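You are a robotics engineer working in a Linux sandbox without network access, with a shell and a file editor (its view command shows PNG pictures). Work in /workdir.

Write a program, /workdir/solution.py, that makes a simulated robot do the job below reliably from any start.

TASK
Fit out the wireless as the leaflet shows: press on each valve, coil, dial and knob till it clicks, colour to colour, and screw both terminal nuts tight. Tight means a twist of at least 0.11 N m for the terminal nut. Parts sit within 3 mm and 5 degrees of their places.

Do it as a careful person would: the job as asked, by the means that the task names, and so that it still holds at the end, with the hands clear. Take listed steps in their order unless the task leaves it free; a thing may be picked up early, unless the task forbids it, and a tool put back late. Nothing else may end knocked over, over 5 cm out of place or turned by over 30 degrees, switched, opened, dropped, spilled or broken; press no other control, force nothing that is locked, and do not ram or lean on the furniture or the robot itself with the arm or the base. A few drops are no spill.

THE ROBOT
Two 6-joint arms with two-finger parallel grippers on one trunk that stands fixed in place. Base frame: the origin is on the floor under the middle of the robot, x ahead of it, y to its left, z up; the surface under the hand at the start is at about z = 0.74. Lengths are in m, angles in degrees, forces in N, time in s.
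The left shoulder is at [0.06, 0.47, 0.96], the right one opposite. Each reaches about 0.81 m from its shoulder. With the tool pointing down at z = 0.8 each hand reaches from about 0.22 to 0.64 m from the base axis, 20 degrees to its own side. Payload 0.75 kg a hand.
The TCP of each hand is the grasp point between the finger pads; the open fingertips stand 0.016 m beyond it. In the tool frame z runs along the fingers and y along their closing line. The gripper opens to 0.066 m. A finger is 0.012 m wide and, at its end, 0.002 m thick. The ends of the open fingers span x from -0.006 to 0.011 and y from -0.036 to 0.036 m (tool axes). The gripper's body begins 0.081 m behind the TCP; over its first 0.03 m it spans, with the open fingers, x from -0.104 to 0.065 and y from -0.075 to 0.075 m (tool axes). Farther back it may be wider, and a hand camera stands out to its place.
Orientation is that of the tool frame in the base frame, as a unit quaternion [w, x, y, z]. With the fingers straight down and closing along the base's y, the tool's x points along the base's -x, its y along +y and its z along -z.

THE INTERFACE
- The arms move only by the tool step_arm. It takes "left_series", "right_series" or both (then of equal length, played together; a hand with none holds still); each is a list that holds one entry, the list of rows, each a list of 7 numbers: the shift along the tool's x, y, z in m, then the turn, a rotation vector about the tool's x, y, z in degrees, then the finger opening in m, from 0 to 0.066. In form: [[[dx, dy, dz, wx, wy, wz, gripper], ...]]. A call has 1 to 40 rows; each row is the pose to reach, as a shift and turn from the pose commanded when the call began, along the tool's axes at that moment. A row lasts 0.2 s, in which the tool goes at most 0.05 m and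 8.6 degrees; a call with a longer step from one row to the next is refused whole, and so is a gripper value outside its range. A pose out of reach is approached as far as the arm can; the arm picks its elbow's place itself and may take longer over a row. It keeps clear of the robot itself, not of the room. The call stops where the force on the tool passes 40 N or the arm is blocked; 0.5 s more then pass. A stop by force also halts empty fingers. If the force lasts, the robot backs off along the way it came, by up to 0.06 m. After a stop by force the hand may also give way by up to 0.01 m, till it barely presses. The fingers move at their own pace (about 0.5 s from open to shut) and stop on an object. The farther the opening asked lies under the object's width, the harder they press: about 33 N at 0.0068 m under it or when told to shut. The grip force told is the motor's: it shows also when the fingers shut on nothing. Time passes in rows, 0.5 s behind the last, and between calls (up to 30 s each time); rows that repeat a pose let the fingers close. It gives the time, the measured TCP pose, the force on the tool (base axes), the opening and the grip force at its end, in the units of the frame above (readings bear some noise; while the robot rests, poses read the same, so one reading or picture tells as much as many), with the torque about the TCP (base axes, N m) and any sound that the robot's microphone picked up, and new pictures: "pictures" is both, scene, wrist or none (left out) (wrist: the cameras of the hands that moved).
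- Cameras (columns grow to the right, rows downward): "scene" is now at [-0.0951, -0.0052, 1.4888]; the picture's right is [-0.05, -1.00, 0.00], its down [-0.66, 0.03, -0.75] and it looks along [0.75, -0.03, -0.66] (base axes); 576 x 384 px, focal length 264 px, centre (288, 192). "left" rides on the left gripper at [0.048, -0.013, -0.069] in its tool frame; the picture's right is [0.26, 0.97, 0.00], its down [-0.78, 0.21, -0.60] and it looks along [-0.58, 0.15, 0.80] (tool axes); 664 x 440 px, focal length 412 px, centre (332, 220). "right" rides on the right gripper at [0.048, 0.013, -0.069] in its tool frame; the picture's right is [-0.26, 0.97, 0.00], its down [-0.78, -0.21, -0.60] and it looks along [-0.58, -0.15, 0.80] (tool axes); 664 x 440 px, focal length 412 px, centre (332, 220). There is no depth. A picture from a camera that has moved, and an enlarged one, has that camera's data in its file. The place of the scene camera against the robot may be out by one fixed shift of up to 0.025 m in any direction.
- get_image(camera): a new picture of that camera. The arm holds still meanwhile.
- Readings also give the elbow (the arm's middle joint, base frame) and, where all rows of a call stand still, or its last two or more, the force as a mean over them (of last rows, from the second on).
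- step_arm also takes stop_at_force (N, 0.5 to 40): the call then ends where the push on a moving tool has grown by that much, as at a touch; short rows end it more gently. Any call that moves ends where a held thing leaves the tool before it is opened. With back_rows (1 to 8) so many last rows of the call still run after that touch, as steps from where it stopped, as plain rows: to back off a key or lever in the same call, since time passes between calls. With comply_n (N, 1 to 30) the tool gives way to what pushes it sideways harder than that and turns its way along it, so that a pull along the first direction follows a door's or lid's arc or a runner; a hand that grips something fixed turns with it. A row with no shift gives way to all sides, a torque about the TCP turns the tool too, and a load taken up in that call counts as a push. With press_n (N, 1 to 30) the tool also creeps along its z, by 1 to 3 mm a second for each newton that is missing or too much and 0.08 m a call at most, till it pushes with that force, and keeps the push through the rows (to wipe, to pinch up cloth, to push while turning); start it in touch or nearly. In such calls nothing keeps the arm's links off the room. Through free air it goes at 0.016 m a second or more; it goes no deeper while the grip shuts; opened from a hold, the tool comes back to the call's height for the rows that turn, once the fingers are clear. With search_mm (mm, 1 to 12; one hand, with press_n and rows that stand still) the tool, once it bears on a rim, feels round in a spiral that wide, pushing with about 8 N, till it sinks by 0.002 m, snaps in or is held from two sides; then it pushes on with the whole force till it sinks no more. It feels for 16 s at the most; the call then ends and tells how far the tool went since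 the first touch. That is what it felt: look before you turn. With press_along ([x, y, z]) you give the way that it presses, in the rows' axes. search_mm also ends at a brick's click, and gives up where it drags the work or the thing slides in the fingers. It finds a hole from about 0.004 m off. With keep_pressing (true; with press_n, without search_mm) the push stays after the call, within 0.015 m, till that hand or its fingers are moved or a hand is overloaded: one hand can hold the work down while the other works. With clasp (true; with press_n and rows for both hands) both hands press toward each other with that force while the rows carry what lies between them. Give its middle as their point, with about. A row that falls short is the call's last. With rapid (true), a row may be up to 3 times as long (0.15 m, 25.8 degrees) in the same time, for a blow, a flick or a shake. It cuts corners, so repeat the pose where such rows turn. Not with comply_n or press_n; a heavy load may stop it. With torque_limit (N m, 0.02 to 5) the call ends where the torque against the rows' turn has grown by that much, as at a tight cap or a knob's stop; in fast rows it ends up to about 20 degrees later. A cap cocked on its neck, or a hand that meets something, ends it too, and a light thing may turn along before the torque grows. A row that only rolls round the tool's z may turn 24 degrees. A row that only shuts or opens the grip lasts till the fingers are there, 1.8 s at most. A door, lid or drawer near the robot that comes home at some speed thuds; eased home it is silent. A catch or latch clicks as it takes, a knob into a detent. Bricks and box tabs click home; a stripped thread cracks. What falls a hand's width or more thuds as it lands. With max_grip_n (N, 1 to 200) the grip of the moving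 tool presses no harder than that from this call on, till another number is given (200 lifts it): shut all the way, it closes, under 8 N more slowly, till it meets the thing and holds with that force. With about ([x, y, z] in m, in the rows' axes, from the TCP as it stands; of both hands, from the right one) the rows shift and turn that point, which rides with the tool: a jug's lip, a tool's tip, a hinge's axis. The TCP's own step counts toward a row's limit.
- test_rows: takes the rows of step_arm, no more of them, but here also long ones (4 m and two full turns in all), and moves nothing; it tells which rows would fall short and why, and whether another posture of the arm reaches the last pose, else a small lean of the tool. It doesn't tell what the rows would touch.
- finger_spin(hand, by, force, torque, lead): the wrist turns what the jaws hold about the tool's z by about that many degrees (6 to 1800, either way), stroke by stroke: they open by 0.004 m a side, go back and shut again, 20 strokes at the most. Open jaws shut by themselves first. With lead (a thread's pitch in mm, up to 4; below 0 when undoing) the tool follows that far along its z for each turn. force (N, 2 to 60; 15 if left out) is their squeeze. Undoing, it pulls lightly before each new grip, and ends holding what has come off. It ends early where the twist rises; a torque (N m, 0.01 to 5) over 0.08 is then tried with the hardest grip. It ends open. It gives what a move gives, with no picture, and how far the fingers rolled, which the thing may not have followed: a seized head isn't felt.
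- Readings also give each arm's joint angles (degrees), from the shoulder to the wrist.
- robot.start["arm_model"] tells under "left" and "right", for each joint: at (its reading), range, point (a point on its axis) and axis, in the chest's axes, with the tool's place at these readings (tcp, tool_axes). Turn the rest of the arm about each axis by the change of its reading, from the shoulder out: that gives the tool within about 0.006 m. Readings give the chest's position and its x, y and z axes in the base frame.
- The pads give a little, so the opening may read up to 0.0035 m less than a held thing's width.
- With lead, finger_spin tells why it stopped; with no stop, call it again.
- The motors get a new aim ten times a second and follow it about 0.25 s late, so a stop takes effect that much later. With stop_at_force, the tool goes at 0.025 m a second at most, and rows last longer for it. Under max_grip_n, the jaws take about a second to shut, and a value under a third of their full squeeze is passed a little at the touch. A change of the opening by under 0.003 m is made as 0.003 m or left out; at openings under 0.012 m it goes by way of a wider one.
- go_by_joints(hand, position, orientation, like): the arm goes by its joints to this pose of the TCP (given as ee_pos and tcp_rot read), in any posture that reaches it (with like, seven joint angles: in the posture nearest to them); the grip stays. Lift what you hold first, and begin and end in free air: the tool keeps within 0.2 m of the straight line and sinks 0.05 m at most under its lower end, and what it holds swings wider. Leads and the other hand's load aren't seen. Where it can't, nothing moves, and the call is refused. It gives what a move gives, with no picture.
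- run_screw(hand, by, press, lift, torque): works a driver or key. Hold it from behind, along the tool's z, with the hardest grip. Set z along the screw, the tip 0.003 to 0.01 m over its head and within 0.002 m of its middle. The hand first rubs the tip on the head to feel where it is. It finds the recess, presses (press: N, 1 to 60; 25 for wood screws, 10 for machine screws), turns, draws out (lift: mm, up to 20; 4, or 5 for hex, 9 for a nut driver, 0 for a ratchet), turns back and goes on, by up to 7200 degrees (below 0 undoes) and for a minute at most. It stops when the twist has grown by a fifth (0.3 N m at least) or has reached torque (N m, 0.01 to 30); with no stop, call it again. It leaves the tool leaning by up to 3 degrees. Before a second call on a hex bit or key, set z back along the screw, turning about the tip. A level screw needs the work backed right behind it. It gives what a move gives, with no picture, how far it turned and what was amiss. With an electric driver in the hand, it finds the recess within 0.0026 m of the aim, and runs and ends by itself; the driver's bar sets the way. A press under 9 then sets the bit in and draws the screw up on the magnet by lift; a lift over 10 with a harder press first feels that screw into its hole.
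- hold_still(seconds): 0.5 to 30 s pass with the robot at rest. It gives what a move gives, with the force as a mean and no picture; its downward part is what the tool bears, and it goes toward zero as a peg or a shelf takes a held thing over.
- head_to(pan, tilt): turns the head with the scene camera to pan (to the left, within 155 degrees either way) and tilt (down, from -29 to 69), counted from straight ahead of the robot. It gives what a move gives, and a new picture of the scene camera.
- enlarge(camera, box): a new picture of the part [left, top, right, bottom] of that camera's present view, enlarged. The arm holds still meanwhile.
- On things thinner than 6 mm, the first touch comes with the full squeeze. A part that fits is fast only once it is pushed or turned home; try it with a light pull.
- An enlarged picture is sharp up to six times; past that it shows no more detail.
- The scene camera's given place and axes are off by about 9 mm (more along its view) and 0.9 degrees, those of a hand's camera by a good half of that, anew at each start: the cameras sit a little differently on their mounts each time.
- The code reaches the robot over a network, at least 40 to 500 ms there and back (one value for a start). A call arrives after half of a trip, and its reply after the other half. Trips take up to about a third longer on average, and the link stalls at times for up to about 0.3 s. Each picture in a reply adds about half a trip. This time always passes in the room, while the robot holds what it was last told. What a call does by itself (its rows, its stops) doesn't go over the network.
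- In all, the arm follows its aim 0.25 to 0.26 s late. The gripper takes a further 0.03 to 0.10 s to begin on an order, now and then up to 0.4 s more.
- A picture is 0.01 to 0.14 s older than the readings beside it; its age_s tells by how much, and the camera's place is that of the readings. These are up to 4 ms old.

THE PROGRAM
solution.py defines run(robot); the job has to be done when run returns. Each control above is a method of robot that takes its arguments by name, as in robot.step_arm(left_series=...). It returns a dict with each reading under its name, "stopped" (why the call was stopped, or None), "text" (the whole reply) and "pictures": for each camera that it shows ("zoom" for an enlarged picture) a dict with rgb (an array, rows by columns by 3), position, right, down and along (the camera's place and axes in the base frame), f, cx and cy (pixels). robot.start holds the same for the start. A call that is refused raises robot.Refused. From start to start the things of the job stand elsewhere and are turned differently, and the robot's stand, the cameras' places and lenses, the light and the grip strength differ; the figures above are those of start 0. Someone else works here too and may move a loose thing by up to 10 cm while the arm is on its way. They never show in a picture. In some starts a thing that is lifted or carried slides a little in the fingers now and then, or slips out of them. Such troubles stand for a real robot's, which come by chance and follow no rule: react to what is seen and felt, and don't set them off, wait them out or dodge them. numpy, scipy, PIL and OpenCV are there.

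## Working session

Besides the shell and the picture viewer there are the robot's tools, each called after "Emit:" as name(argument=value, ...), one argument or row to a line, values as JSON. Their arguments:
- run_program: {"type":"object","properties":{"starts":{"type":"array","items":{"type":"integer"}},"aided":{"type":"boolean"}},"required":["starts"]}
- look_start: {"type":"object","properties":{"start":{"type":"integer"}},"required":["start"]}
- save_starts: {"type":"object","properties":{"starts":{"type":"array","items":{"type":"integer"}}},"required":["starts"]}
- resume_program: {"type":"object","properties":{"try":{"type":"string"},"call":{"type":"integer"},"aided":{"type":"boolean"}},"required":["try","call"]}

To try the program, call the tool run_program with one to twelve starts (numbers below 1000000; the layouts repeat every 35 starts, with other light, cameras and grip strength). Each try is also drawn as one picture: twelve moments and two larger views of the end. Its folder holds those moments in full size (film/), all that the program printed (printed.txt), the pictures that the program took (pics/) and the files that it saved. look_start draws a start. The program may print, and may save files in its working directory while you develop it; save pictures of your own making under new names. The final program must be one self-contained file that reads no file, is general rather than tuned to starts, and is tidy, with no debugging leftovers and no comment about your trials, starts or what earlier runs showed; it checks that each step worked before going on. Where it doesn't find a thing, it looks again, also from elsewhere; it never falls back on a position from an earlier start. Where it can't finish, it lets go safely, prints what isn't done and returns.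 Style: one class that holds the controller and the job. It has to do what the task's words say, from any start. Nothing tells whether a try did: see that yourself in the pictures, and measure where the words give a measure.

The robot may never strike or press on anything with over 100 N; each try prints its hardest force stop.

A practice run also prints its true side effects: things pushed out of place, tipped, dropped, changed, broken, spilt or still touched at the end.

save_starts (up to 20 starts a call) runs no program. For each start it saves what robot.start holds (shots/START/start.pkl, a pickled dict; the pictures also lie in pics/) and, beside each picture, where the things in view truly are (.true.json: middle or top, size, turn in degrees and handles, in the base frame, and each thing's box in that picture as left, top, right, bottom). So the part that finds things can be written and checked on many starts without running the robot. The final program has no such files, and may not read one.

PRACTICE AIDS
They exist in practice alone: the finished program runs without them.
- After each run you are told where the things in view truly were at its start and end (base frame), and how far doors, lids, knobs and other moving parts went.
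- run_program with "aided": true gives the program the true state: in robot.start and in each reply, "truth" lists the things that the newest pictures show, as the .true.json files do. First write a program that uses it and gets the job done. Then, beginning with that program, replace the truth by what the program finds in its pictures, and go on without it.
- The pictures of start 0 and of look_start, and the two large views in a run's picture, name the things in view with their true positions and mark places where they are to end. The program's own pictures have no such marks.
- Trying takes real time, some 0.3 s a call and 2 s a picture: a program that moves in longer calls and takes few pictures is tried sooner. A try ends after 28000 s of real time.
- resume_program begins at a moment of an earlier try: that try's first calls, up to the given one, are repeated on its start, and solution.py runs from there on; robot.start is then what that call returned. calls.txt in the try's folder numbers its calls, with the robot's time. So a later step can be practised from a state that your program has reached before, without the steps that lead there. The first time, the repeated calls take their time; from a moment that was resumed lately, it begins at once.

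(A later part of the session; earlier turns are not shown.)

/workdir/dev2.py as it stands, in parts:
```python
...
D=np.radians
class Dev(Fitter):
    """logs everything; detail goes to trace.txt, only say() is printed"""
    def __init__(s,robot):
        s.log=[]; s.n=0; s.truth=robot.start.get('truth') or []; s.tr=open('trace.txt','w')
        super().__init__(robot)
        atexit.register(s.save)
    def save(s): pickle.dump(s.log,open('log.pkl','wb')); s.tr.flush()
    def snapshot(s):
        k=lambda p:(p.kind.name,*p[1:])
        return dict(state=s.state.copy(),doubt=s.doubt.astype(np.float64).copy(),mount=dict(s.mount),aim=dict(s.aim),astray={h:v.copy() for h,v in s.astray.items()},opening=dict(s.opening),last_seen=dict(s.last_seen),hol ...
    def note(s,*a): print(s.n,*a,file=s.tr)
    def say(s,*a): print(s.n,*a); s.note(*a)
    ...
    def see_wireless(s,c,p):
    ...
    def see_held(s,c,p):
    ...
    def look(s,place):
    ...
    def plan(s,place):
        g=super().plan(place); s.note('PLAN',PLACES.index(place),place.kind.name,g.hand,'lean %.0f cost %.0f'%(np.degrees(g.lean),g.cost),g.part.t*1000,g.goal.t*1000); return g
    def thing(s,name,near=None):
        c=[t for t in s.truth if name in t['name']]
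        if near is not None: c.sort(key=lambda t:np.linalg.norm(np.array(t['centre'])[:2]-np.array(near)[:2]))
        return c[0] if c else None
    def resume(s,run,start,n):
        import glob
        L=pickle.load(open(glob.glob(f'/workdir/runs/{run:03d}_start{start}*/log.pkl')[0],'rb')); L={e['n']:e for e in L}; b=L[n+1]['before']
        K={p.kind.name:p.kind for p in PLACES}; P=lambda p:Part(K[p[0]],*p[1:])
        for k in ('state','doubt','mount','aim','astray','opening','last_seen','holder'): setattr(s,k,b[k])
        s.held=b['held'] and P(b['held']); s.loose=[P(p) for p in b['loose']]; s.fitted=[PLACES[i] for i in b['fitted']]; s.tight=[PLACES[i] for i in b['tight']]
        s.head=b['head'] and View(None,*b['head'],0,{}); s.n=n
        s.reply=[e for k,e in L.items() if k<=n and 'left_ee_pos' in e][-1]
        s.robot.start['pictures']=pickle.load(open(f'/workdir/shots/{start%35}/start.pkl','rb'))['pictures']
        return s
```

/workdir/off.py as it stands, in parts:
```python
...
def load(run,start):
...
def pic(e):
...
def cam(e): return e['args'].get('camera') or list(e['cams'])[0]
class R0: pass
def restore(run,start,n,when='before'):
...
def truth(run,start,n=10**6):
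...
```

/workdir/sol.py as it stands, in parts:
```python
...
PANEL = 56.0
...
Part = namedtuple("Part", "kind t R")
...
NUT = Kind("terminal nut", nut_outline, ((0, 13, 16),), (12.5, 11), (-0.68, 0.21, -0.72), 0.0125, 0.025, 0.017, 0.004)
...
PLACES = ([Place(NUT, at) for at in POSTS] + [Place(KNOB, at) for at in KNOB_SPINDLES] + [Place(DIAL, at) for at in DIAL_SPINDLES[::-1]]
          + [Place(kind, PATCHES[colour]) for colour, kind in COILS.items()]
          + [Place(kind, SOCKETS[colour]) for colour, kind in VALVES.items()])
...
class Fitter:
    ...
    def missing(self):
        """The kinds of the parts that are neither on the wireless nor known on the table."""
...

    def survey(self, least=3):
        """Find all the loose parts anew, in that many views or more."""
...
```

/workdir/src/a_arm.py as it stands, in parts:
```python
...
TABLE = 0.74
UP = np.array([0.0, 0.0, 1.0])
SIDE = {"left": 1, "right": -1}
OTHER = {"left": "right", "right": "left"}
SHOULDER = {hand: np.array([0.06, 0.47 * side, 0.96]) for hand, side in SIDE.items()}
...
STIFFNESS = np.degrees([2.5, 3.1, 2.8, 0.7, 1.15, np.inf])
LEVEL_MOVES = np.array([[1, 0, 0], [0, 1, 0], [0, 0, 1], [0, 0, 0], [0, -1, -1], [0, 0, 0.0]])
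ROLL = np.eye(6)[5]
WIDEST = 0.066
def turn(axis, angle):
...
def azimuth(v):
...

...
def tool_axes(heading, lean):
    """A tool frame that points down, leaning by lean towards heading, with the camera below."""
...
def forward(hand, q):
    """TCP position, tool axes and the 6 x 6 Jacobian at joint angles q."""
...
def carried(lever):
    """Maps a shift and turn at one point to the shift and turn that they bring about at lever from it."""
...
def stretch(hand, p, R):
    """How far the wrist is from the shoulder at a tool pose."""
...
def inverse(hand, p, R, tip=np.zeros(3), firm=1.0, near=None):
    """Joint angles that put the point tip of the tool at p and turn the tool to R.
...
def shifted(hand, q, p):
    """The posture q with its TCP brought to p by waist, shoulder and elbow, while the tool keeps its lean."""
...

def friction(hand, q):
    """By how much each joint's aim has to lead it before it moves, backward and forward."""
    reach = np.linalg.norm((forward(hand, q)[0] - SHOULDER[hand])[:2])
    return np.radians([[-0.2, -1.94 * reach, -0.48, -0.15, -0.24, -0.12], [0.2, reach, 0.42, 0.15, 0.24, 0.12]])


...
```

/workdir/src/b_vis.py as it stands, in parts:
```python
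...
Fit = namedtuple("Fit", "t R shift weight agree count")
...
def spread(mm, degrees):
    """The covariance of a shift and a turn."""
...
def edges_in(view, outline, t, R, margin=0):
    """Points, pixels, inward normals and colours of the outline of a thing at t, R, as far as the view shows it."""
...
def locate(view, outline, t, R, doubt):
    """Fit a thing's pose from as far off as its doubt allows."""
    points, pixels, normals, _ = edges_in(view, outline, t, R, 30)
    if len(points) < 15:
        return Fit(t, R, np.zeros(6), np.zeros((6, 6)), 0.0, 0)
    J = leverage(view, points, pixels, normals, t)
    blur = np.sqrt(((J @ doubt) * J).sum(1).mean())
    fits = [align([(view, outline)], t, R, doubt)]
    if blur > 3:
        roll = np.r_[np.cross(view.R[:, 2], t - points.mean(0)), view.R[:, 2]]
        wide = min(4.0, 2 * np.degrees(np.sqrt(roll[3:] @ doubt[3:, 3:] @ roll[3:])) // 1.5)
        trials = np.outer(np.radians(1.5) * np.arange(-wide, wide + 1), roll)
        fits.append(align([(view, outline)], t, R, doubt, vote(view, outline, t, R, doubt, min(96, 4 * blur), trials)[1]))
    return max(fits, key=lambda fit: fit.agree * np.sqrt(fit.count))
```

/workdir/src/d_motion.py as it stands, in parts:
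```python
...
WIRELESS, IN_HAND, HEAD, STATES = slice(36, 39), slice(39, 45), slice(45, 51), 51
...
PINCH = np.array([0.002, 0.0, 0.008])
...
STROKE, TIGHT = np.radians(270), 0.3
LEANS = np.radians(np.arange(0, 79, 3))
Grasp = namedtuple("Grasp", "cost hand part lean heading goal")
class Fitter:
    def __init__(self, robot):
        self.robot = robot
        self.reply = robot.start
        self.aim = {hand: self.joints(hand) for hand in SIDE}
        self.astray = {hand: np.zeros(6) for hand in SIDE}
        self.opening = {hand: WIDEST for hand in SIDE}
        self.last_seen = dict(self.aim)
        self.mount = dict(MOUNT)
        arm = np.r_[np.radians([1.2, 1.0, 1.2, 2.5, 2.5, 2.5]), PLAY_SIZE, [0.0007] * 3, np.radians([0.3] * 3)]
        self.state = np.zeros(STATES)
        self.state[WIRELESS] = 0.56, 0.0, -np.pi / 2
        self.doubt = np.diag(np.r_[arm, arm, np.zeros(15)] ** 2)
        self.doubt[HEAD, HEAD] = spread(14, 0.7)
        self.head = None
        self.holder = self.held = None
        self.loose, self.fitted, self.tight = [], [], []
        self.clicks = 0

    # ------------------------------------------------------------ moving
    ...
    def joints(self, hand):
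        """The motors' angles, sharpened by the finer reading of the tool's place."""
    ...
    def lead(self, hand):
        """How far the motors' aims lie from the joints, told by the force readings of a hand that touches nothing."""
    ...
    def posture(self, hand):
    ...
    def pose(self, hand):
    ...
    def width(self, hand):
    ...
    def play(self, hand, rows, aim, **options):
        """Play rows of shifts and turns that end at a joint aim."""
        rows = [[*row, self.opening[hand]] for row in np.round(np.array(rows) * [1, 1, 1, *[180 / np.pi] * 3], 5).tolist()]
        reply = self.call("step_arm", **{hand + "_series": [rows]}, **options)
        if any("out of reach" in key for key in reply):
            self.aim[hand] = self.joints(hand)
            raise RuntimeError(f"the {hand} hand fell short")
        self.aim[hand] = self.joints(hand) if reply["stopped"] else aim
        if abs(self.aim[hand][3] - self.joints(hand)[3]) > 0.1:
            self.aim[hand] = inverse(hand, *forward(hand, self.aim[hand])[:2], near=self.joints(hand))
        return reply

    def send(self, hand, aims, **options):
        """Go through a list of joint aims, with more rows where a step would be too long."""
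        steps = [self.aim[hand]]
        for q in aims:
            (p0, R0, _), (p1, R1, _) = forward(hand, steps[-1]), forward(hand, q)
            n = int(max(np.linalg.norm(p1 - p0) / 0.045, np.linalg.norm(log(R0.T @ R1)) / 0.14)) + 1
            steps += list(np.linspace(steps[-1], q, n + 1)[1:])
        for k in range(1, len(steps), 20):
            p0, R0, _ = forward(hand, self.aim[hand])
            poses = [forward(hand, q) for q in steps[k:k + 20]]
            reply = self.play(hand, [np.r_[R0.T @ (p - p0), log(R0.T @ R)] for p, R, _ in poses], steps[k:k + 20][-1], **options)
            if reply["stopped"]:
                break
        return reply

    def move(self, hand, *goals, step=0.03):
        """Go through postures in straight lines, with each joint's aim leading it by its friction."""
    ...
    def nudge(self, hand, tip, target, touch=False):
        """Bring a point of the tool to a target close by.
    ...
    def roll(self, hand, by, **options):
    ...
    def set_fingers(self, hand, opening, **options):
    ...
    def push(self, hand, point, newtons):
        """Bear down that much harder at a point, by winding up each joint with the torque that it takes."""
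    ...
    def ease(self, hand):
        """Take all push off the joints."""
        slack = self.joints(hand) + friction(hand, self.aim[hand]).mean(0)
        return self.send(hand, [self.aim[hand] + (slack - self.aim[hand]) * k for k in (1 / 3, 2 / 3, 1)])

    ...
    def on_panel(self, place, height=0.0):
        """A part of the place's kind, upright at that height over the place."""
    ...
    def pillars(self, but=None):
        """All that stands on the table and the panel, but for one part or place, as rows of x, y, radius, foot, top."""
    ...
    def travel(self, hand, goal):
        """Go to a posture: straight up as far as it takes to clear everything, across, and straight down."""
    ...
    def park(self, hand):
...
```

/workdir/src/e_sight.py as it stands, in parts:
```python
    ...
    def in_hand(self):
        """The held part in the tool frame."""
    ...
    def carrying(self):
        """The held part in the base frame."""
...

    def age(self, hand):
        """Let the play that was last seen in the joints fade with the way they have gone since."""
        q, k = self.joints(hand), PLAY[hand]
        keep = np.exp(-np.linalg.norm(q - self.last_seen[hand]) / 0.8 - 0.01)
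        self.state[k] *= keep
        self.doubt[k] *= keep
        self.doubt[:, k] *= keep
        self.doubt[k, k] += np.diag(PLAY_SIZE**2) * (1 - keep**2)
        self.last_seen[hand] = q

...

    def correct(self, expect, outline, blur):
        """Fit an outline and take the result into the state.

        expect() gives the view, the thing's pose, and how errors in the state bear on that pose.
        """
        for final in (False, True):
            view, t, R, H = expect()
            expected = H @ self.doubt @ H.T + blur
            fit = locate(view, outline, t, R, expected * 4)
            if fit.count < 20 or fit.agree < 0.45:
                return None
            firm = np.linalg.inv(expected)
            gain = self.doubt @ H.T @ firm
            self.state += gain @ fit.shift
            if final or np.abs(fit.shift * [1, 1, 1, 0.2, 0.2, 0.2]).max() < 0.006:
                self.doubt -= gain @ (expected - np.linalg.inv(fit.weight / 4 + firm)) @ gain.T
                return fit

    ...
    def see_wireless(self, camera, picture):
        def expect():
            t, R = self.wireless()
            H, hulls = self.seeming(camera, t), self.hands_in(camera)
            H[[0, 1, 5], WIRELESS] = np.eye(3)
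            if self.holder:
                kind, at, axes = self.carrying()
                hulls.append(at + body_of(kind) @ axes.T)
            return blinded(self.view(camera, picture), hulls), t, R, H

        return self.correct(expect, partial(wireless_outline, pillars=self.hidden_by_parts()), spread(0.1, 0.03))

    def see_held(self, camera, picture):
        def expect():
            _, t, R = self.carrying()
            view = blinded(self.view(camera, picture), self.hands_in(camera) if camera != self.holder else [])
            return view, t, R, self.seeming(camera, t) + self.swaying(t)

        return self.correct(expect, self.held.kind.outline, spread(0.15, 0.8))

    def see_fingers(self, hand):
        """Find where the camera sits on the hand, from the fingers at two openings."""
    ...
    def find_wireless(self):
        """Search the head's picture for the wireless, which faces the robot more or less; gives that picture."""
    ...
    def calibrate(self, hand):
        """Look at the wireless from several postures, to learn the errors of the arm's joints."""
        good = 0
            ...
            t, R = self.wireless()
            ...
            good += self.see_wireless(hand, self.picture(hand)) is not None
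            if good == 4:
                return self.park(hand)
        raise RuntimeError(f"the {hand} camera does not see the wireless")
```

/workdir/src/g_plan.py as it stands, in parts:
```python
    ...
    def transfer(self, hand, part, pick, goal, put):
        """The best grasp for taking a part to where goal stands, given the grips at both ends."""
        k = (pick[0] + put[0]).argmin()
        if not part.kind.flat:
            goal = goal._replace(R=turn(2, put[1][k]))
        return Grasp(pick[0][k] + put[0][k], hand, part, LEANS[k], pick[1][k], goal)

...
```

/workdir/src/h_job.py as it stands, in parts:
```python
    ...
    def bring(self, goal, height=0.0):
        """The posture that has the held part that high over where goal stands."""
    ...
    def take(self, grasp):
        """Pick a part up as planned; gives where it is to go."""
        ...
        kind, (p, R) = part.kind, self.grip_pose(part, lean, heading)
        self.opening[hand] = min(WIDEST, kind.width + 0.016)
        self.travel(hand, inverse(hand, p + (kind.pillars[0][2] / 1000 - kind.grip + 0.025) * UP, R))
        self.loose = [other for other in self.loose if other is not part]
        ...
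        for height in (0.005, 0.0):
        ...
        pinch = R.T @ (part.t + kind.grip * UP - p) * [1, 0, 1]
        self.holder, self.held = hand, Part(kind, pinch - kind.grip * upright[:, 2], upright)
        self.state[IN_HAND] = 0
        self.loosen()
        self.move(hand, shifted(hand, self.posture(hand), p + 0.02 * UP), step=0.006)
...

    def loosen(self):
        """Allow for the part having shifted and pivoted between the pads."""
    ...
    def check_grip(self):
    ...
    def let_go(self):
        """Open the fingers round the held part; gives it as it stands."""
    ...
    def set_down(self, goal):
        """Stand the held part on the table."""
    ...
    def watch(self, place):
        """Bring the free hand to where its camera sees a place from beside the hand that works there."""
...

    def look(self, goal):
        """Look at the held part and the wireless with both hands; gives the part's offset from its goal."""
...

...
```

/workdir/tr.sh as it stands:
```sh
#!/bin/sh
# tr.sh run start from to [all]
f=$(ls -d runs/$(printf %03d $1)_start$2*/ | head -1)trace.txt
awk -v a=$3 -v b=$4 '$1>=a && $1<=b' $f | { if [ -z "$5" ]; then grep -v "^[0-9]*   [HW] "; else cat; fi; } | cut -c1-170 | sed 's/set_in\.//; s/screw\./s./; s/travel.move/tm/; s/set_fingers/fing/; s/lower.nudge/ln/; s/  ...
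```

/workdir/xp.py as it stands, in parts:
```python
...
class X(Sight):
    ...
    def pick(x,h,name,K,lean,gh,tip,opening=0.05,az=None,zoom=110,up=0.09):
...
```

```bash
cd /workdir; python - <<'EOF'
import re
def sub(fn,a,b):
    s=open(fn).read(); assert s.count(a)==1,(fn,a,s.count(a)); open(fn,'w').write(s.replace(a,b))
# --- sag
sub('src/a_arm.py','LEVEL_MOVES =','SAG = np.radians([0.0, 0.4, 1.9, 0.0, 0.0, 0.0])\nLEVEL_MOVES =')
sub('src/a_arm.py','def friction(hand, q):','''def sag(hand, q):
    """How far the arm's weight draws each joint from where it is told to be."""
    return -SAG * forward(hand, q)[2][2]


def friction(hand, q):''')
sub('src/d_motion.py','self.aim = {hand: self.joints(hand) for hand in SIDE}','self.aim = {hand: self.joints(hand) + self.lead(hand) for hand in SIDE}')
sub('src/d_motion.py','''        if any("out of reach" in key for key in reply):
            self.aim[hand] = self.joints(hand)
            raise RuntimeError(f"the {hand} hand fell short")
        self.aim[hand] = self.joints(hand) if reply["stopped"] else aim
        if abs(self.aim[hand][3] - self.joints(hand)[3]) > 0.1:
            self.aim[hand] = inverse(hand, *forward(hand, self.aim[hand])[:2], near=self.joints(hand))
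        return reply
''','''        q, short = self.joints(hand), any("out of reach" in key for key in reply)
        if short or reply["stopped"]:
            aim, self.astray[hand] = q + sag(hand, q), np.zeros(6)
        self.aim[hand] = aim if abs(aim[3] - q[3]) < 0.1 else inverse(hand, *forward(hand, aim)[:2], near=q)
        if short:
            raise RuntimeError(f"the {hand} hand fell short")
        return reply
''')
sub('src/d_motion.py','''            p0, R0, _ = forward(hand, self.aim[hand])
            poses = [forward(hand, q) for q in steps[k:k + 20]]
''','''            (p0, R0, _), *poses = (forward(hand, q - sag(hand, q)) for q in [self.aim[hand], *steps[k:k + 20]])
''')
sub('src/d_motion.py','slack = self.joints(hand) + friction(hand, self.aim[hand]).mean(0)','slack = self.joints(hand) + friction(hand, self.aim[hand]).mean(0) - self.astray[hand]')
sub('src/d_motion.py','''        self.holder = self.held = None
        self.loose, self.fitted, self.tight = [], [], []
        self.clicks = 0
''','''        self.holder = self.held = self.origin = None
        self.loose, self.fitted, self.tight, self.calibrated = [], [], [], []
        self.wary = {hand: 0 * LEANS for hand in SIDE}
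        self.clicks = 0
        self.ready = False
''')
# --- vision
sub('src/b_vis.py','''    """Fit a thing's pose from as far off as its doubt allows."""
    points, pixels, normals, _ = edges_in(view, outline, t, R, 30)
    if len(points) < 15:
        return Fit(t, R, np.zeros(6), np.zeros((6, 6)), 0.0, 0)
''','''    """Fit a thing's pose from as far off as its doubt allows; gives None where nothing fits."""
    points, pixels, normals, _ = edges_in(view, outline, t, R, 30)
    if len(points) < 15:
        return None
''')
sub('src/b_vis.py','min(96, 4 * blur), trials)[1]))\n    return max(fits, key=lambda fit: fit.agree * np.sqrt(fit.count))',
'''min(96, 2.5 * blur), trials)[1]))
    fits = [fit for fit in fits if fit.count >= 16 and fit.shift @ np.linalg.solve(doubt, fit.shift) < 12]
    return max(fits, key=lambda fit: fit.agree * fit.count**0.25, default=None)''')
sub('src/e_sight.py','def correct(self, expect, outline, blur):','def correct(self, expect, outline, blur, agree):')
sub('src/e_sight.py','if fit.count < 20 or fit.agree < 0.45:','if fit is None or fit.agree < agree:')
sub('src/e_sight.py','spread(0.1, 0.03))','spread(0.1, 0.03), 0.5)')
sub('src/e_sight.py','''        return self.correct(expect, self.held.kind.outline, spread(0.15, 0.8))
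''','''        top = self.held.kind.pillars[0][2]
        lever = carried(-top / 2000 * UP)
        blur = lever @ spread(0.15, 0.8 if camera == self.holder else 70 / top) @ lever.T
        return self.correct(expect, self.held.kind.outline, blur, 0.55 if camera == self.holder else 0.64)
''')
sub('src/e_sight.py','''            if good == 4:
                return self.park(hand)''','''            if good == 4:
                self.calibrated.append(hand)
                return self.park(hand)''')
sub('src/e_sight.py','''    def age(self, hand):''','''    def jostle(self):
        """Allow for the wireless having been pushed a little."""
        self.doubt[WIRELESS, WIRELESS] += np.diag([0.0005, 0.0005, 0.002]) ** 2

    def age(self, hand):''')
sub('src/g_plan.py','''        k = (pick[0] + put[0]).argmin()
''','''        costs = pick[0] + put[0] + self.wary[hand]
        k = costs.argmin()
''')
sub('src/g_plan.py','Grasp(pick[0][k] + put[0][k], hand','Grasp(costs[k], hand')
s=open('src/h_job.py').read()
i=s.index('    def look(self, goal):')
s=s[:i]+'''    def look(self, place):
        """Look at the wireless and the held part with both hands; gives the part's offset from its place."""
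        self.check_grip()
        self.loosen()
        self.jostle()
        seen = []
        for camera in (self.holder, OTHER[self.holder]):
            picture = self.picture(camera, None if camera == self.holder else self.carrying().t + 0.01 * UP, 1.8)
            seen.append([self.see_wireless(camera, picture), self.see_held(camera, picture)])
        if not all(any(fits) for fits in zip(*seen)):
            raise RuntimeError(f"the {place.kind.name} and its place are not both to be seen")
        return self.carrying().t - self.on_panel(place).t

    def set_in(self, place, heading, aside):
        """Lower the held part onto its place, aiming aside by that much; tells whether it is seen to have gone on."""
        hand, kind = self.holder, place.kind

        def goal():
            part = self.on_panel(place, kind.meets)
            return Part(kind, part.t + aside, part.R if kind.flat else heading)

        def lower(height):
            self.nudge(hand, self.in_hand().t, goal().t + height * UP, touch=height < 0.001)
            return self.carrying().t - goal().t

        self.move(hand, self.bring(goal(), 0.02), self.bring(goal(), 0.013), step=0.004)
        lower(min(0.008, (self.carrying().t - goal().t)[2] - 0.002))
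        off = self.look(place) - kind.meets * UP - aside
        for _ in range(4):
            if off[2] < 0.001 or off[2] < 0.0045 and np.linalg.norm(off[:2]) < 0.0006:
                break
            off = lower(min(0.0035, off[2] - 0.001))
        for height in (-0.0025, -0.0065):
            lower(height)
        return self.look(place)[2] < kind.meets - 0.0028

    def press(self, clicks):
        """Press the held part down; tells whether it was heard to click, after that many earlier clicks."""
        hand = self.holder
        for _ in range(12):
            if self.clicks > clicks or self.reply[hand + "_ft_force"][2] > 35:
                break
            if self.push(hand, self.carrying().t, 3.0)["stopped"]:
                break
        return self.clicks > clicks

    def fit(self, place):
        """Fetch a part for a place and put it on."""
        for _ in range(3):
            goal = self.take(self.plan(place))
            if goal.t[2] > TABLE + 0.02:
                break
            self.set_down(goal)
        else:
            raise RuntimeError(f"the {place.kind.name} cannot be brought to its place")
        hand, clicks = self.holder, self.clicks
        self.travel(hand, self.bring(goal, place.kind.meets - place.kind.home + 0.026))
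        self.watch(place)
        self.look(place)
        for attempt in range(8):
            aside = turn(2, 2.4 * attempt)[:, 0] * 0.0005 * max(0, attempt - 2)
            if self.set_in(place, goal.R, aside) and (place.kind is NUT or self.press(clicks)):
                self.let_go()
                self.fitted.append(place)
                self.park(OTHER[hand])
                return self.park(hand)
        raise RuntimeError(f"the {place.kind.name} does not go onto its place")

    def grip_nut(self, hand, place, tip, angle):
        """Roll the open hand to an angle and shut it on the nut that sits on a post, with the point tip on the nut's axis."""
        self.set_fingers(hand, 0.04)
        self.roll(hand, angle - self.aim[hand][5])
        if abs(angle) < 0.5:
            self.jostle()
            if not self.see_wireless(hand, self.picture(hand)):
                raise RuntimeError("the wireless is not where it was")
        for _ in range(3):
            (p, R), target = self.pose(hand), self.on_panel(place, 0.016).t
            if np.linalg.norm((p + R @ tip - target) * [1, 1, 0.8]) < 0.002:
                break
            self.nudge(hand, tip, target)
            self.ease(hand)
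        self.set_fingers(hand, 0.0)
        if abs(self.width(hand) - NUT.width) > 0.004:
            raise RuntimeError("the terminal nut is not in the fingers")

    def tighten(self, hand):
        """Turn a gripped nut on in small steps; gives the twist that was reached, which includes the wrist's friction."""
        twists = [0.0, 0.0]
        while np.mean(twists[-2:]) < TIGHT and self.aim[hand][5] < 0.6:
            twists.append(-np.dot(self.roll(hand, 0.06)[hand + "_wrist_torque"], self.pose(hand)[1][:, 2]))
        return np.mean(sorted(twists)[-2:])

    def screw(self, place):
        """Turn the nut that sits on a post down till it is tight."""
        nut, tip = self.on_panel(place, 0.016).t, PINCH * [0, 0, 1]
        hand = min(SIDE, key=lambda hand: np.linalg.norm(nut - SHOULDER[hand]))
        upright = (tool_axes(azimuth(nut - SHOULDER[hand]), lean) for lean in np.arange(0, 0.6, 0.01))
        R = next(R for R in upright if stretch(hand, nut - R @ tip, R) < 0.592)
        self.opening[hand] = 0.044
        self.travel(hand, inverse(hand, nut + 0.04 * UP, R, tip))
        self.jostle()
        if not self.see_wireless(hand, self.picture(hand)):
            raise RuntimeError("the wireless is not where it was")
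        self.move(hand, inverse(hand, self.on_panel(place, 0.022).t, R, tip), step=0.004)
        enough = TIGHT
        for _ in range(18):
            self.grip_nut(hand, place, tip, -STROKE / 2)
            if self.roll(hand, STROKE, torque_limit=0.08)["stopped"]:
                self.grip_nut(hand, place, PINCH, -0.3)
                twist = self.tighten(hand)
                if twist >= enough:
                    self.tight.append(place)
                    self.set_fingers(hand, 0.044)
                    return self.park(hand)
                enough = 0.8 * TIGHT if twist > 0.8 * TIGHT else TIGHT
        raise RuntimeError("the terminal nut does not get tight")

    # ------------------------------------------------------------ the job

    def withdraw(self):
        """Put back what is held, and take both hands away."""
        for hand in SIDE:
            if hand != self.holder and self.opening[hand] == 0:
                self.set_fingers(hand, self.width(hand) + 0.012)
            q, (p, _) = self.posture(hand), self.pose(hand)
            if p[2] < 0.93:
                self.move(hand, shifted(hand, q, np.r_[p[:2], 0.95]), step=0.012)
            if hand != self.holder:
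                self.park(hand)
        if self.holder:
            self.check_grip()
            self.set_down(self.origin)

    def prepare(self):
        """Empty the hands, learn the errors of the arms, and find everything."""
        self.withdraw()
        for hand in SIDE:
            if hand not in self.calibrated:
                self.see_fingers(hand)
                self.find_wireless()
                self.calibrate(hand)
        self.survey()
        self.ready = True

    def attempt(self, step, *args):
        """Take a step of the job, starting afresh after each mishap; tells whether it worked."""
        for _ in range(4):
            try:
                if not self.ready:
                    self.prepare()
                step(*args)
                return True
            except (RuntimeError, self.robot.Refused) as mishap:
                print(f"Mishap: {mishap}.")
                self.ready = False
        return False

    def run(self):
        for place in PLACES:
            self.wary = {hand: 0 * LEANS for hand in SIDE}
            if self.attempt(self.fit, place) and place.kind is NUT:
                self.attempt(self.screw, place)
        self.attempt(self.withdraw)
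        undone = [f"a {place.kind.name} is not fitted" for place in PLACES if place not in self.fitted]
        undone += ["a terminal nut is not tight" for place in self.fitted if place.kind is NUT and place not in self.tight]
        print("Not done: " + "; ".join(undone) + "." if undone else "The wireless is fitted out.")
'''
s=s.replace('''        self.holder, self.held = hand, Part(kind, pinch - kind.grip * upright[:, 2], upright)
''','''        self.holder, self.held = hand, Part(kind, pinch - kind.grip * upright[:, 2], upright)
        self.origin = Part(kind, np.r_[part.t[:2], TABLE], R @ upright)
''').replace('''        self.opening[hand] = min(WIDEST, kind.width + 0.016)
''','''        self.wary[hand] += 4 * (np.abs(LEANS - lean) < 0.1)
        self.opening[hand] = min(WIDEST, kind.width + 0.016)
''')
open('src/h_job.py','w').write(s)
sub('src/d_motion.py','''        self.aim = {hand: self.joints(hand) + self.lead(hand) for hand in SIDE}''','''        self.aim = {hand: self.joints(hand) + self.lead(hand) for hand in SIDE}''')
# dev
s=open('dev2.py').read()
s=s.replace("head=s.head and","origin=s.origin and k(s.origin),calibrated=list(s.calibrated),head=s.head and")
s=s.replace("        s.head=b['head'] and","        s.origin=b.get('origin') and P(b['origin']); s.calibrated=b.get('calibrated',list(SIDE)); s.ready=True\n        s.head=b['head'] and")
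s=s.replace("    def thing(s,name","""    def fit(s,place):
        super().fit(place); s.note('FITTED',place.kind.name)
    def screw(s,place):
        super().screw(place); s.note('TIGHT')
    def prepare(s):
        if s.n: s.note('PREPARE again')
        super().prepare(); m=s.missing()
        (s.say if m else s.note)('missing',[k.name for k in m])
    def attempt(s,step,*a):
        def wrapped(*a):
            try: step(*a)
            except Exception as e: s.say('MISHAP',type(e).__name__,str(e)[:150]); s.mishaps+=1; s.save(); raise
        if s.mishaps>s.patience: return False
        return super().attempt(wrapped,*a)
    mishaps=0; patience=6
    def run(s):
        todo=[p for p in PLACES if p not in s.fitted or (p.kind is NUT and p not in s.tight)]
        if len(todo)==len(PLACES): super().run()
        else:
            for p in todo:
                if (p in s.fitted or s.attempt(s.fit,p)) and p.kind is NUT: s.attempt(s.screw,p)
        s.say('END fitted',len(s.fitted),'tight',len(s.tight),'t',s.reply['t']); s.save()
    def thing(s,name""")
s=s.replace("class Dev(Fitter):","""_settle=sol.settle
def settle_noted(view,part,mm,deg):
    r=_settle(view,part,mm,deg)
    if mm==3: Dev.me.note('  S',part.kind.name,*(('%.2f'%r[0],(r[1].t-part.t)*1000) if r else ('NONE',)))
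    return r
sol.settle=settle_noted
class Dev(Fitter):""").replace("s.log=[]; s.n=0;","Dev.me=s; s.log=[]; s.n=0;")
open('dev2.py','w').write(s)
EOF
sed -i 's/grep -v "^\[0-9\]\*   \[HW\] "/grep -v "^[0-9]*   [HWS] "/' tr.sh
./build.sh; python -c "import sol"; cat > solution.py <<'EOF'
import sys; sys.path.insert(0,'/workdir')
from dev2 import *
def run(robot):
    Dev(robot).run()
EOF
cat > t10.py <<'EOF'
from off import *
import sys
# replay the looks of a run with the present code
run,start=map(int,sys.argv[1:3]); L=load(run,start)
for e,e2 in zip(L,L[1:]):
    if 'look' in e['by'] and e['name']=='get_image':
        f=restore(run,start,e['n']); f.loosen(); f.jostle(); out=[]
        for x in (e,e2):
            c=cam(x); f.age(c)
            for g in (f.see_wireless(c,pic(x)),f.see_held(c,pic(x))): out.append('%.2f/%d'%(g.agree,g.count) if g else '-')
        c=f.carrying(); pl=min(PLACES,key=lambda p:np.linalg.norm(f.on_panel(p).t-c.t)); d=(c.t-f.on_panel(pl).t)*1000
        T=truth(run,start,e2['n']); k=min([t for t in T if pl.kind.name in t['name']],key=lambda t:np.linalg.norm(t['centre']-c.t)); w=[t for t in T if 'wireless' in t['name']][0]
        tr=(np.r_[k['centre'][:2],k['foot_top_z'][0]]-np.r_[w['centre'][:2],TABLE])*1000-turn(2,np.radians(w['yaw']))@[*pl.at,PANEL]
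        print(e['n'],pl.kind.name[:6],*out,'err',d-tr,'tilt %.1f'%np.degrees(np.arccos(min(1,c.R[2,2]))),k['tilt'])
EOF
python t10.py 26 2
```

```text
43 termin 0.73/184 0.73/80 0.73/330 0.69/23 err [-0.1 -0.1  1.4] tilt 1.4 2
47 termin 0.71/145 0.76/80 0.71/335 0.78/21 err [-0.6  0.6  1.7] tilt 1.1 1
51 termin 0.75/129 0.75/80 0.71/317 0.80/20 err [-0.6  0.9  1. ] tilt 0.9 0
161 termin 0.75/110 0.72/80 0.69/369 0.73/18 err [-0.9  1.4  1.1] tilt 2.4 3
165 termin 0.74/105 0.73/80 - - err [0.5 0.6 1.8] tilt 2.7 4
169 termin 0.70/75 0.74/80 - - err [-0.1  1.1  0.8] tilt 1.3 0
348 knob 0.81/157 0.76/82 0.79/234 0.74/24 err [0.1 0.2 0. ] tilt 0.8 1
352 knob 0.76/83 0.75/82 0.79/234 0.76/23 err [ 0.7 -0.5  0.5] tilt 0.7 1
357 knob 0.77/72 0.75/82 0.79/230 0.79/23 err [ 0.6 -0.1  0.5] tilt 0.8 2
381 knob 0.80/133 0.72/82 0.78/230 0.81/22 err [-0.3 -0.1  0.6] tilt 0.7 1
385 knob 0.80/121 0.72/82 0.81/198 0.84/21 err [-0.  -0.1  0.8] tilt 0.7 1
390 knob 0.80/117 0.74/82 0.80/178 0.83/21 err [ 0.2 -0.1  1. ] tilt 1.0 2
413 knob 0.81/126 0.74/82 0.77/176 0.68/22 err [-0.6 -0.7  1. ] tilt 0.5 1
417 knob 0.83/117 0.72/82 0.75/152 - err [ 0.4 -0.1  0.6] tilt 0.9 2
425 knob 0.80/117 0.73/82 0.70/141 0.66/20 err [0.3 0.1 1. ] tilt 1.3 2
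449 knob 0.81/67 0.71/82 0.77/134 0.72/22 err [-0.1 -0.6  0.4] tilt 0.7 1
453 knob 0.81/67 0.71/82 0.78/134 0.70/21 err [-0.4 -0.7  1.6] tilt 1.0 2
461 knob 0.81/73 0.73/82 0.80/118 0.73/20 err [-0.2 -1.   1.1] tilt 1.6 2
485 dial 0.81/134 0.68/86 0.76/78 0.65/71 err [ 1.2 -0.7  0.8] tilt 0.8 1
489 dial 0.80/119 0.68/86 0.79/68 0.72/66 err [0.4 0.6 1.1] tilt 0.7 1
494 dial 0.77/107 0.67/86 0.75/79 0.69/67 err [0.5 0.8 1.3] tilt 0.9 2
518 dial 0.83/84 0.64/90 0.70/103 0.64/57 err [ 0.  -0.6  0.5] tilt 0.3 1
522 dial 0.78/95 0.65/89 0.72/88 0.73/45 err [ 3.4 -0.2  4.7] tilt 7.8 8
528 dial 0.75/100 0.63/90 0.73/89 0.74/48 err [ 2.9 -0.8  4.6] tilt 8.2 8
```

Emit:
run_program(
  starts=[0,2],
  aided=true,
)

```text
start 0: the program ran to its end; ended at 1768 s after 1353 calls; force stops 1, the hardest at 40 N; side effects: none; picture: runs/027_start0/film.png
truly, at the start (base frame, m): valve wireless middle [0.607, -0.024, 0.776], turned -101.0 degrees; red valve middle [0.58, -0.381, 0.784], turned -117.0 degrees; yellow valve middle [0.651, -0.31, 0.784], turned -99.0 degrees; green valve middle [0.545, -0.313, 0.784], turned -96.0 degrees; blue valve middle [0.641, -0.389, 0.784], turned -86.0 degrees; orange coil middle [0.734, 0.227, 0.777], turned -100.0 degrees; purple coil middle [0.65, 0.253, 0.77], turned -106.0 degrees; large brown dial middle [0.545, 0.237, 0.752], turned -60.0 degrees; large brown dial middle [0.568, 0.374, 0.752], turned -85.0 degrees; small cream knob middle [0.362, -0.176, 0.749], turned -101.0 degrees; small cream knob middle [0.412, -0.246, 0.749], turned -96.0 degrees; small cream knob middle [0.481, -0.311, 0.749], turned -79.0 degrees; small cream knob middle [0.386, 0.116, 0.749], turned -111.0 degrees; terminal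 nut middle [0.414, 0.213, 0.748], turned -51.0 degrees; terminal nut middle [0.344, 0.253, 0.748], turned -58.0 degrees
truly, at the end (base frame, m): valve wireless middle [0.602, -0.027, 0.776], turned -100.0 degrees; red valve middle [0.669, -0.003, 0.84], turned -109.0 degrees; yellow valve middle [0.659, -0.061, 0.84], turned -40.0 degrees; green valve middle [0.549, -0.312, 0.784], turned -92.0 degrees; blue valve middle [0.639, -0.175, 0.84], turned -66.0 degrees; orange coil middle [0.689, 0.108, 0.833], turned -101.0 degrees; purple coil middle [0.68, 0.057, 0.826], turned -102.0 degrees; large brown dial middle [0.577, 0.107, 0.809], turned -63.0 degrees; large brown dial middle [0.563, 0.026, 0.809], turned -109.0 degrees; small cream knob middle [0.598, -0.109, 0.806], turned -101.0 degrees; small cream knob middle [0.588, -0.166, 0.806], turned -97.0 degrees; small cream knob middle [0.608, -0.051, 0.806], turned -56.0 degrees; small cream knob middle [0.618, 0.006, 0.806], turned -103.0 degrees; terminal nut middle [0.533, -0.076, 0.808], turned -6.0 degrees; terminal nut middle [0.519, -0.149, 0.808], turned -110.0 degrees
758 MISHAP RuntimeError the red valve does not go onto its place
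Mishap: the red valve does not go onto its place.
944 MISHAP RuntimeError the yellow valve does not go onto its place
Mishap: the yellow valve does not go onto its place.
989 STOP ['press', 'push', 'send'] stopped in row 4 (right hand): the force on the tool passed its limit at 40 N (the readings are from
1090 MISHAP RuntimeError the green valve does not go onto its place
Mishap: the green valve does not go onto its place.
1200 MISHAP RuntimeError the green valve does not go onto its place
Mishap: the green valve does not go onto its place.
Mishap: the right hand fell short.
1305 MISHAP RuntimeError the green valve does not go onto its place
Mishap: the green valve does not go onto its place.
Not done: a green valve is not fitted.
1353 END fitted 13 tight 2 t 1767.6

start 2: the program ran to its end; ended at 1502 s after 1029 calls; force stops 1, the hardest at 40 N; side effects: none; picture: runs/027_start2/film.png
truly, at the start (base frame, m): valve wireless middle [0.513, -0.037, 0.776], turned -104.0 degrees; red valve middle [0.544, -0.372, 0.784], turned -76.0 degrees; yellow valve middle [0.632, -0.304, 0.784], turned -58.0 degrees; green valve middle [0.539, -0.287, 0.784], turned -93.0 degrees; blue valve middle [0.629, -0.383, 0.784], turned -95.0 degrees; orange coil middle [0.641, 0.216, 0.777], turned -119.0 degrees; purple coil middle [0.666, 0.337, 0.77], turned -127.0 degrees; large brown dial middle [0.563, 0.219, 0.752], turned -89.0 degrees; large brown dial middle [0.577, 0.302, 0.752], turned -63.0 degrees; small cream knob middle [0.417, -0.287, 0.749], turned -81.0 degrees; small cream knob middle [0.413, -0.339, 0.749], turned -68.0 degrees; small cream knob middle [0.428, -0.403, 0.749], turned -127.0 degrees; small cream knob middle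 [0.498, 0.236, 0.749], turned -128.0 degrees; terminal nut middle [0.385, 0.262, 0.748], turned -115.0 degrees; terminal nut middle [0.468, 0.363, 0.748], turned -122.0 degrees
truly, at the end (base frame, m): valve wireless middle [0.512, -0.037, 0.776], turned -104.0 degrees; red valve middle [0.581, -0.018, 0.84], turned -45.0 degrees; yellow valve middle [0.567, -0.074, 0.84], turned -14.0 degrees; green valve middle [0.539, -0.287, 0.784], turned -93.0 degrees; blue valve middle [0.629, -0.383, 0.784], turned -95.0 degrees; orange coil middle [0.608, 0.092, 0.833], turned -105.0 degrees; purple coil middle [0.596, 0.041, 0.826], turned -104.0 degrees; large brown dial middle [0.497, 0.099, 0.809], turned -104.0 degrees; large brown dial middle [0.476, 0.018, 0.809], turned -93.0 degrees; small cream knob middle [0.488, -0.174, 0.806], turned -82.0 degrees; small cream knob middle [0.502, -0.118, 0.806], turned -90.0 degrees; small cream knob middle [0.516, -0.062, 0.806], turned -106.0 degrees; small cream knob middle [0.53, -0.005, 0.806], turned -144.0 degrees; terminal nut middle [0.439, -0.081, 0.808], turned -138.0 degrees; terminal nut middle [0.421, -0.153, 0.808], turned -167.0 degrees
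110 MISHAP RuntimeError the right hand fell short
Mishap: the right hand fell short.
226 MISHAP RuntimeError the right hand fell short
Mishap: the right hand fell short.
266 MISHAP RuntimeError the knob is not in the fingers
Mishap: the knob is not in the fingers.
552 MISHAP RuntimeError the orange coil and its place are not both to be seen
Mishap: the orange coil and its place are not both to be seen.
702 STOP ['press', 'push', 'send'] stopped in row 4 (right hand): the force on the tool passed its limit at 40 N (the readings are from
727 MISHAP RuntimeError the red valve does not go onto its place
Mishap: the red valve does not go onto its place.
Mishap: the right hand fell short.
870 MISHAP RuntimeError the yellow valve does not go onto its place
Mishap: the yellow valve does not go onto its place.
980 MISHAP RuntimeError the yellow valve does not go onto its place
Mishap: the yellow valve does not go onto its place.
Not done: a green valve is not fitted; a blue valve is not fitted.
1029 END fitted 12 tight 4 t 1502.4
```

View /workdir/runs/027_start0/film.png

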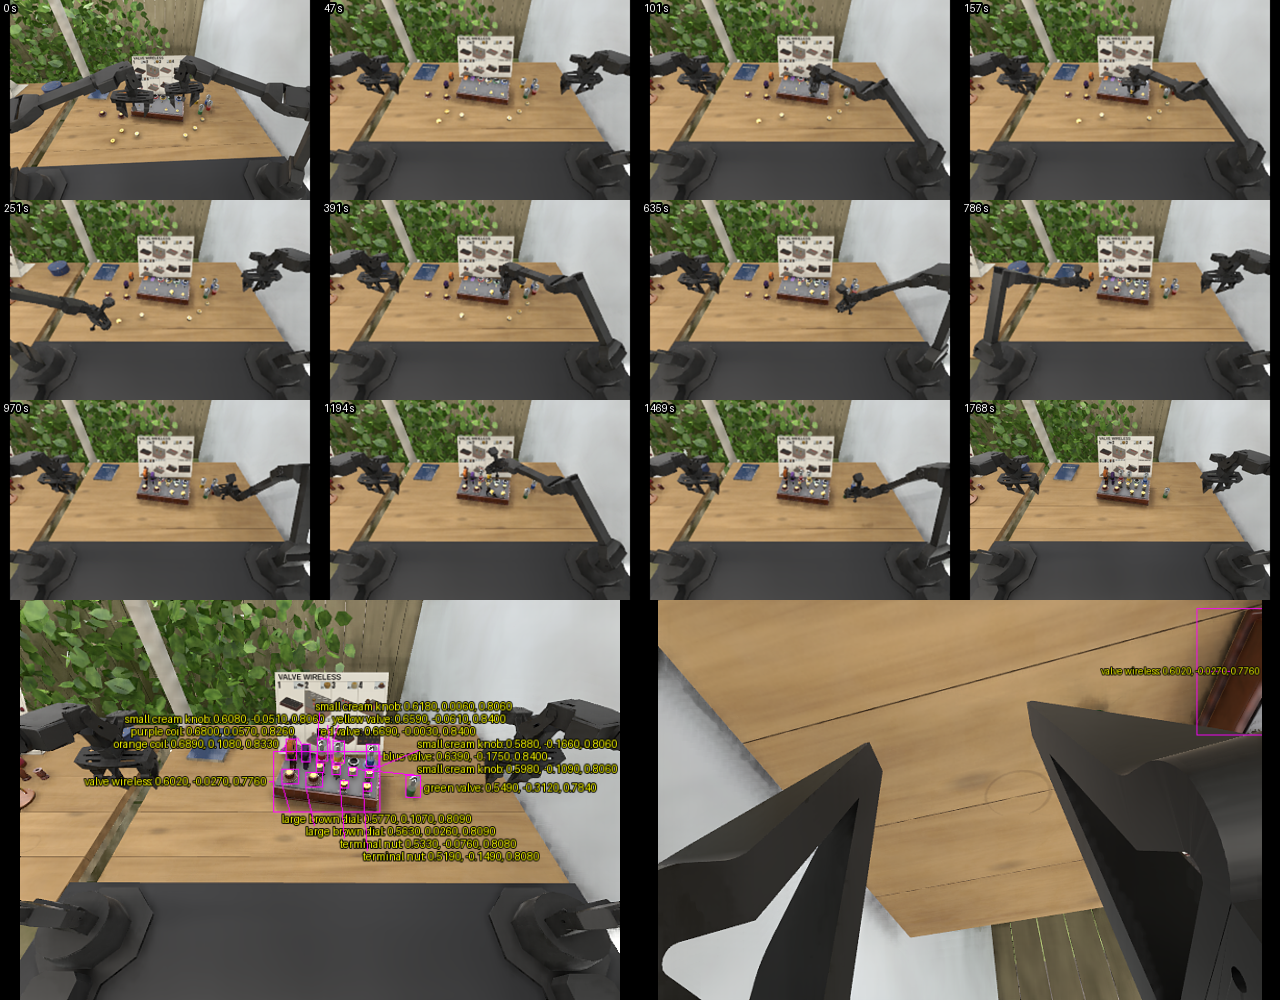

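```bash
cd /workdir; ls -la --time-style=full-iso runs/027_start*/solution.py runs/027_start*/trace.txt; grep -n "PLAN\|FITTED\|TIGHT\|MISHAP" runs/027_start0/trace.txt | cut -d: -f2- | cut -c1-110; grep "PLAN\|FITTED\|TIGHT\|MISHAP" runs/027_start2/trace.txt | cut -c1-110
```

```text
-rw-r--r-- 1 agent agent     98 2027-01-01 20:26:23.692693423 +0000 runs/027_start0/solution.py
-rw-r--r-- 1 agent agent 129086 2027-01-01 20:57:36.214351473 +0000 runs/027_start0/trace.txt
-rw-r--r-- 1 agent agent     98 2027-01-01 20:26:23.511712363 +0000 runs/027_start2/solution.py
-rw-r--r-- 1 agent agent  93608 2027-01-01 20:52:03.206337427 +0000 runs/027_start2/trace.txt
30 PLAN 0 terminal nut left lean 51 cost 5 [416.  209.9 739.7] [538.9 -74.  800. ]
58 FITTED terminal nut
152 TIGHT
152 PLAN 1 terminal nut left lean 12 cost 12 [347.3 252.4 738.9] [380.   0. 740.]
171 PLAN 1 terminal nut right lean 12 cost 0 [380.5  -0.9 740. ] [ 520.  -151.5  800. ]
199 FITTED terminal nut
263 TIGHT
263 PLAN 2 knob left lean 51 cost 5 [386.7 113.7 739.9] [618.4   2.7 796.5]
338 FITTED knob
338 PLAN 3 knob right lean 45 cost 3 [ 483.6 -312.3  738.8] [608.4 -53.6 796.5]
372 FITTED knob
372 PLAN 4 knob right lean 36 cost 1 [ 364.2 -177.7  739.1] [ 598.6 -111.6  796.5]
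404 FITTED knob
404 PLAN 5 knob right lean 24 cost 0 [ 410.7 -246.7  740.2] [ 587.5 -167.9  796.5]
438 FITTED knob
438 PLAN 6 dial left lean 42 cost 1 [571.  371.7 739.7] [563.4  24.  796.5]
481 FITTED dial
481 PLAN 7 dial left lean 30 cost 1 [546.3 234.  739.7] [579.2 106.8 796.5]
515 FITTED dial
515 PLAN 8 purple coil left lean 54 cost 10 [651.7 252.3 738.3] [680.8  55.2 796. ]
591 FITTED purple coil
591 PLAN 9 orange coil left lean 51 cost 11 [734.2 224.3 738.7] [692.2 104.7 796. ]
667 FITTED orange coil
667 PLAN 10 red valve right lean 66 cost 7 [ 584.6 -383.8  738.2] [669.7  -4.7 796. ]
758 MISHAP RuntimeError the red valve does not go onto its place
772 PLAN 10 red valve right lean 60 cost 8 [ 585.9 -383.3  737.9] [669.1  -7.1 796. ]
851 FITTED red valve
851 PLAN 11 yellow valve right lean 45 cost 7 [ 654.9 -309.9  735.3] [658.2 -64.6 796. ]
944 MISHAP RuntimeError the yellow valve does not go onto its place
959 PLAN 11 yellow valve right lean 39 cost 10 [ 659.1 -318.1  736.8] [658.9 -64.3 796. ]
993 FITTED yellow valve
993 PLAN 12 green valve right lean 45 cost 1 [ 544.6 -319.2  739.4] [ 647.9 -120.6  796. ]
1090 MISHAP RuntimeError the green valve does not go onto its place
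1104 PLAN 12 green valve right lean 51 cost 2 [ 547.4 -316.5  737.5] [ 648.3 -121.1  796. ]
1200 MISHAP RuntimeError the green valve does not go onto its place
1215 PLAN 12 green valve right lean 57 cost 2 [ 547.9 -315.1  737.9] [ 648. -121.  796.]
1305 MISHAP RuntimeError the green valve does not go onto its place
1319 PLAN 13 blue valve right lean 36 cost 1 [ 642.9 -391.9  737.8] [ 637.5 -177.9  796. ]
1353 FITTED blue valve
30 PLAN 0 terminal nut left lean 36 cost 1 [382.7 264.3 740. ] [440.3 -77.9 800. ]
59 FITTED terminal nut
110 MISHAP RuntimeError the right hand fell short
144 TIGHT
144 PLAN 1 terminal nut left lean 48 cost 4 [466.7 367.2 739.7] [ 423.6 -148.9  800. ]
174 FITTED terminal nut
226 MISHAP RuntimeError the right hand fell short
257 TIGHT
257 PLAN 2 knob left lean 39 cost 1 [498.1 240.4 739.1] [532.    0.3 796.5]
266 MISHAP RuntimeError the knob is not in the fingers
272 PLAN 2 knob left lean 33 cost 2 [493.1 309.9 738.5] [531.5  -0.4 796.5]
305 FITTED knob
305 PLAN 3 knob right lean 24 cost 1 [ 431.8 -398.7  738.6] [517.8 -56.9 796.5]
339 FITTED knob
339 PLAN 4 knob right lean 12 cost 0 [ 417.5 -334.5  741.5] [ 503.2 -114.   796.5]
372 FITTED knob
372 PLAN 5 knob right lean 12 cost 0 [ 420.1 -282.5  741.3] [ 488.9 -170.   796.5]
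406 FITTED knob
406 PLAN 6 dial left lean 24 cost 0 [572.4 307.2 739.1] [477.6  22.2 796.5]
453 FITTED dial
453 PLAN 7 dial left lean 12 cost 0 [563.  224.2 740. ] [497.  101.5 796.5]
486 FITTED dial
486 PLAN 8 purple coil left lean 42 cost 5 [665.9 341.2 737.4] [596.4  44.5 796. ]
528 FITTED purple coil
528 PLAN 9 orange coil left lean 39 cost 3 [640.6 218.9 737.9] [607.8  95.6 796. ]
552 MISHAP RuntimeError the orange coil and its place are not both to be seen
566 PLAN 9 orange coil left lean 33 cost 4 [642.5 221.2 737.3] [608.3  96.1 796. ]
608 FITTED orange coil
608 PLAN 10 red valve right lean 48 cost 2 [ 548.7 -369.4  738. ] [580.3 -13.2 796. ]
727 MISHAP RuntimeError the red valve does not go onto its place
743 PLAN 10 red valve right lean 54 cost 2 [ 552.4 -366.5  739.5] [580.5 -13.9 796. ]
776 FITTED red valve
776 PLAN 11 yellow valve right lean 33 cost 2 [ 642.  -299.5  736.5] [564.5 -70.  796. ]
870 MISHAP RuntimeError the yellow valve does not go onto its place
885 PLAN 11 yellow valve right lean 27 cost 3 [ 639.6 -301.8  737.9] [566.5 -69.1 796. ]
980 MISHAP RuntimeError the yellow valve does not go onto its place
995 PLAN 11 yellow valve right lean 27 cost 2 [ 645.2 -298.1  738.2] [567.  -68.7 796. ]
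1029 FITTED yellow valve
```

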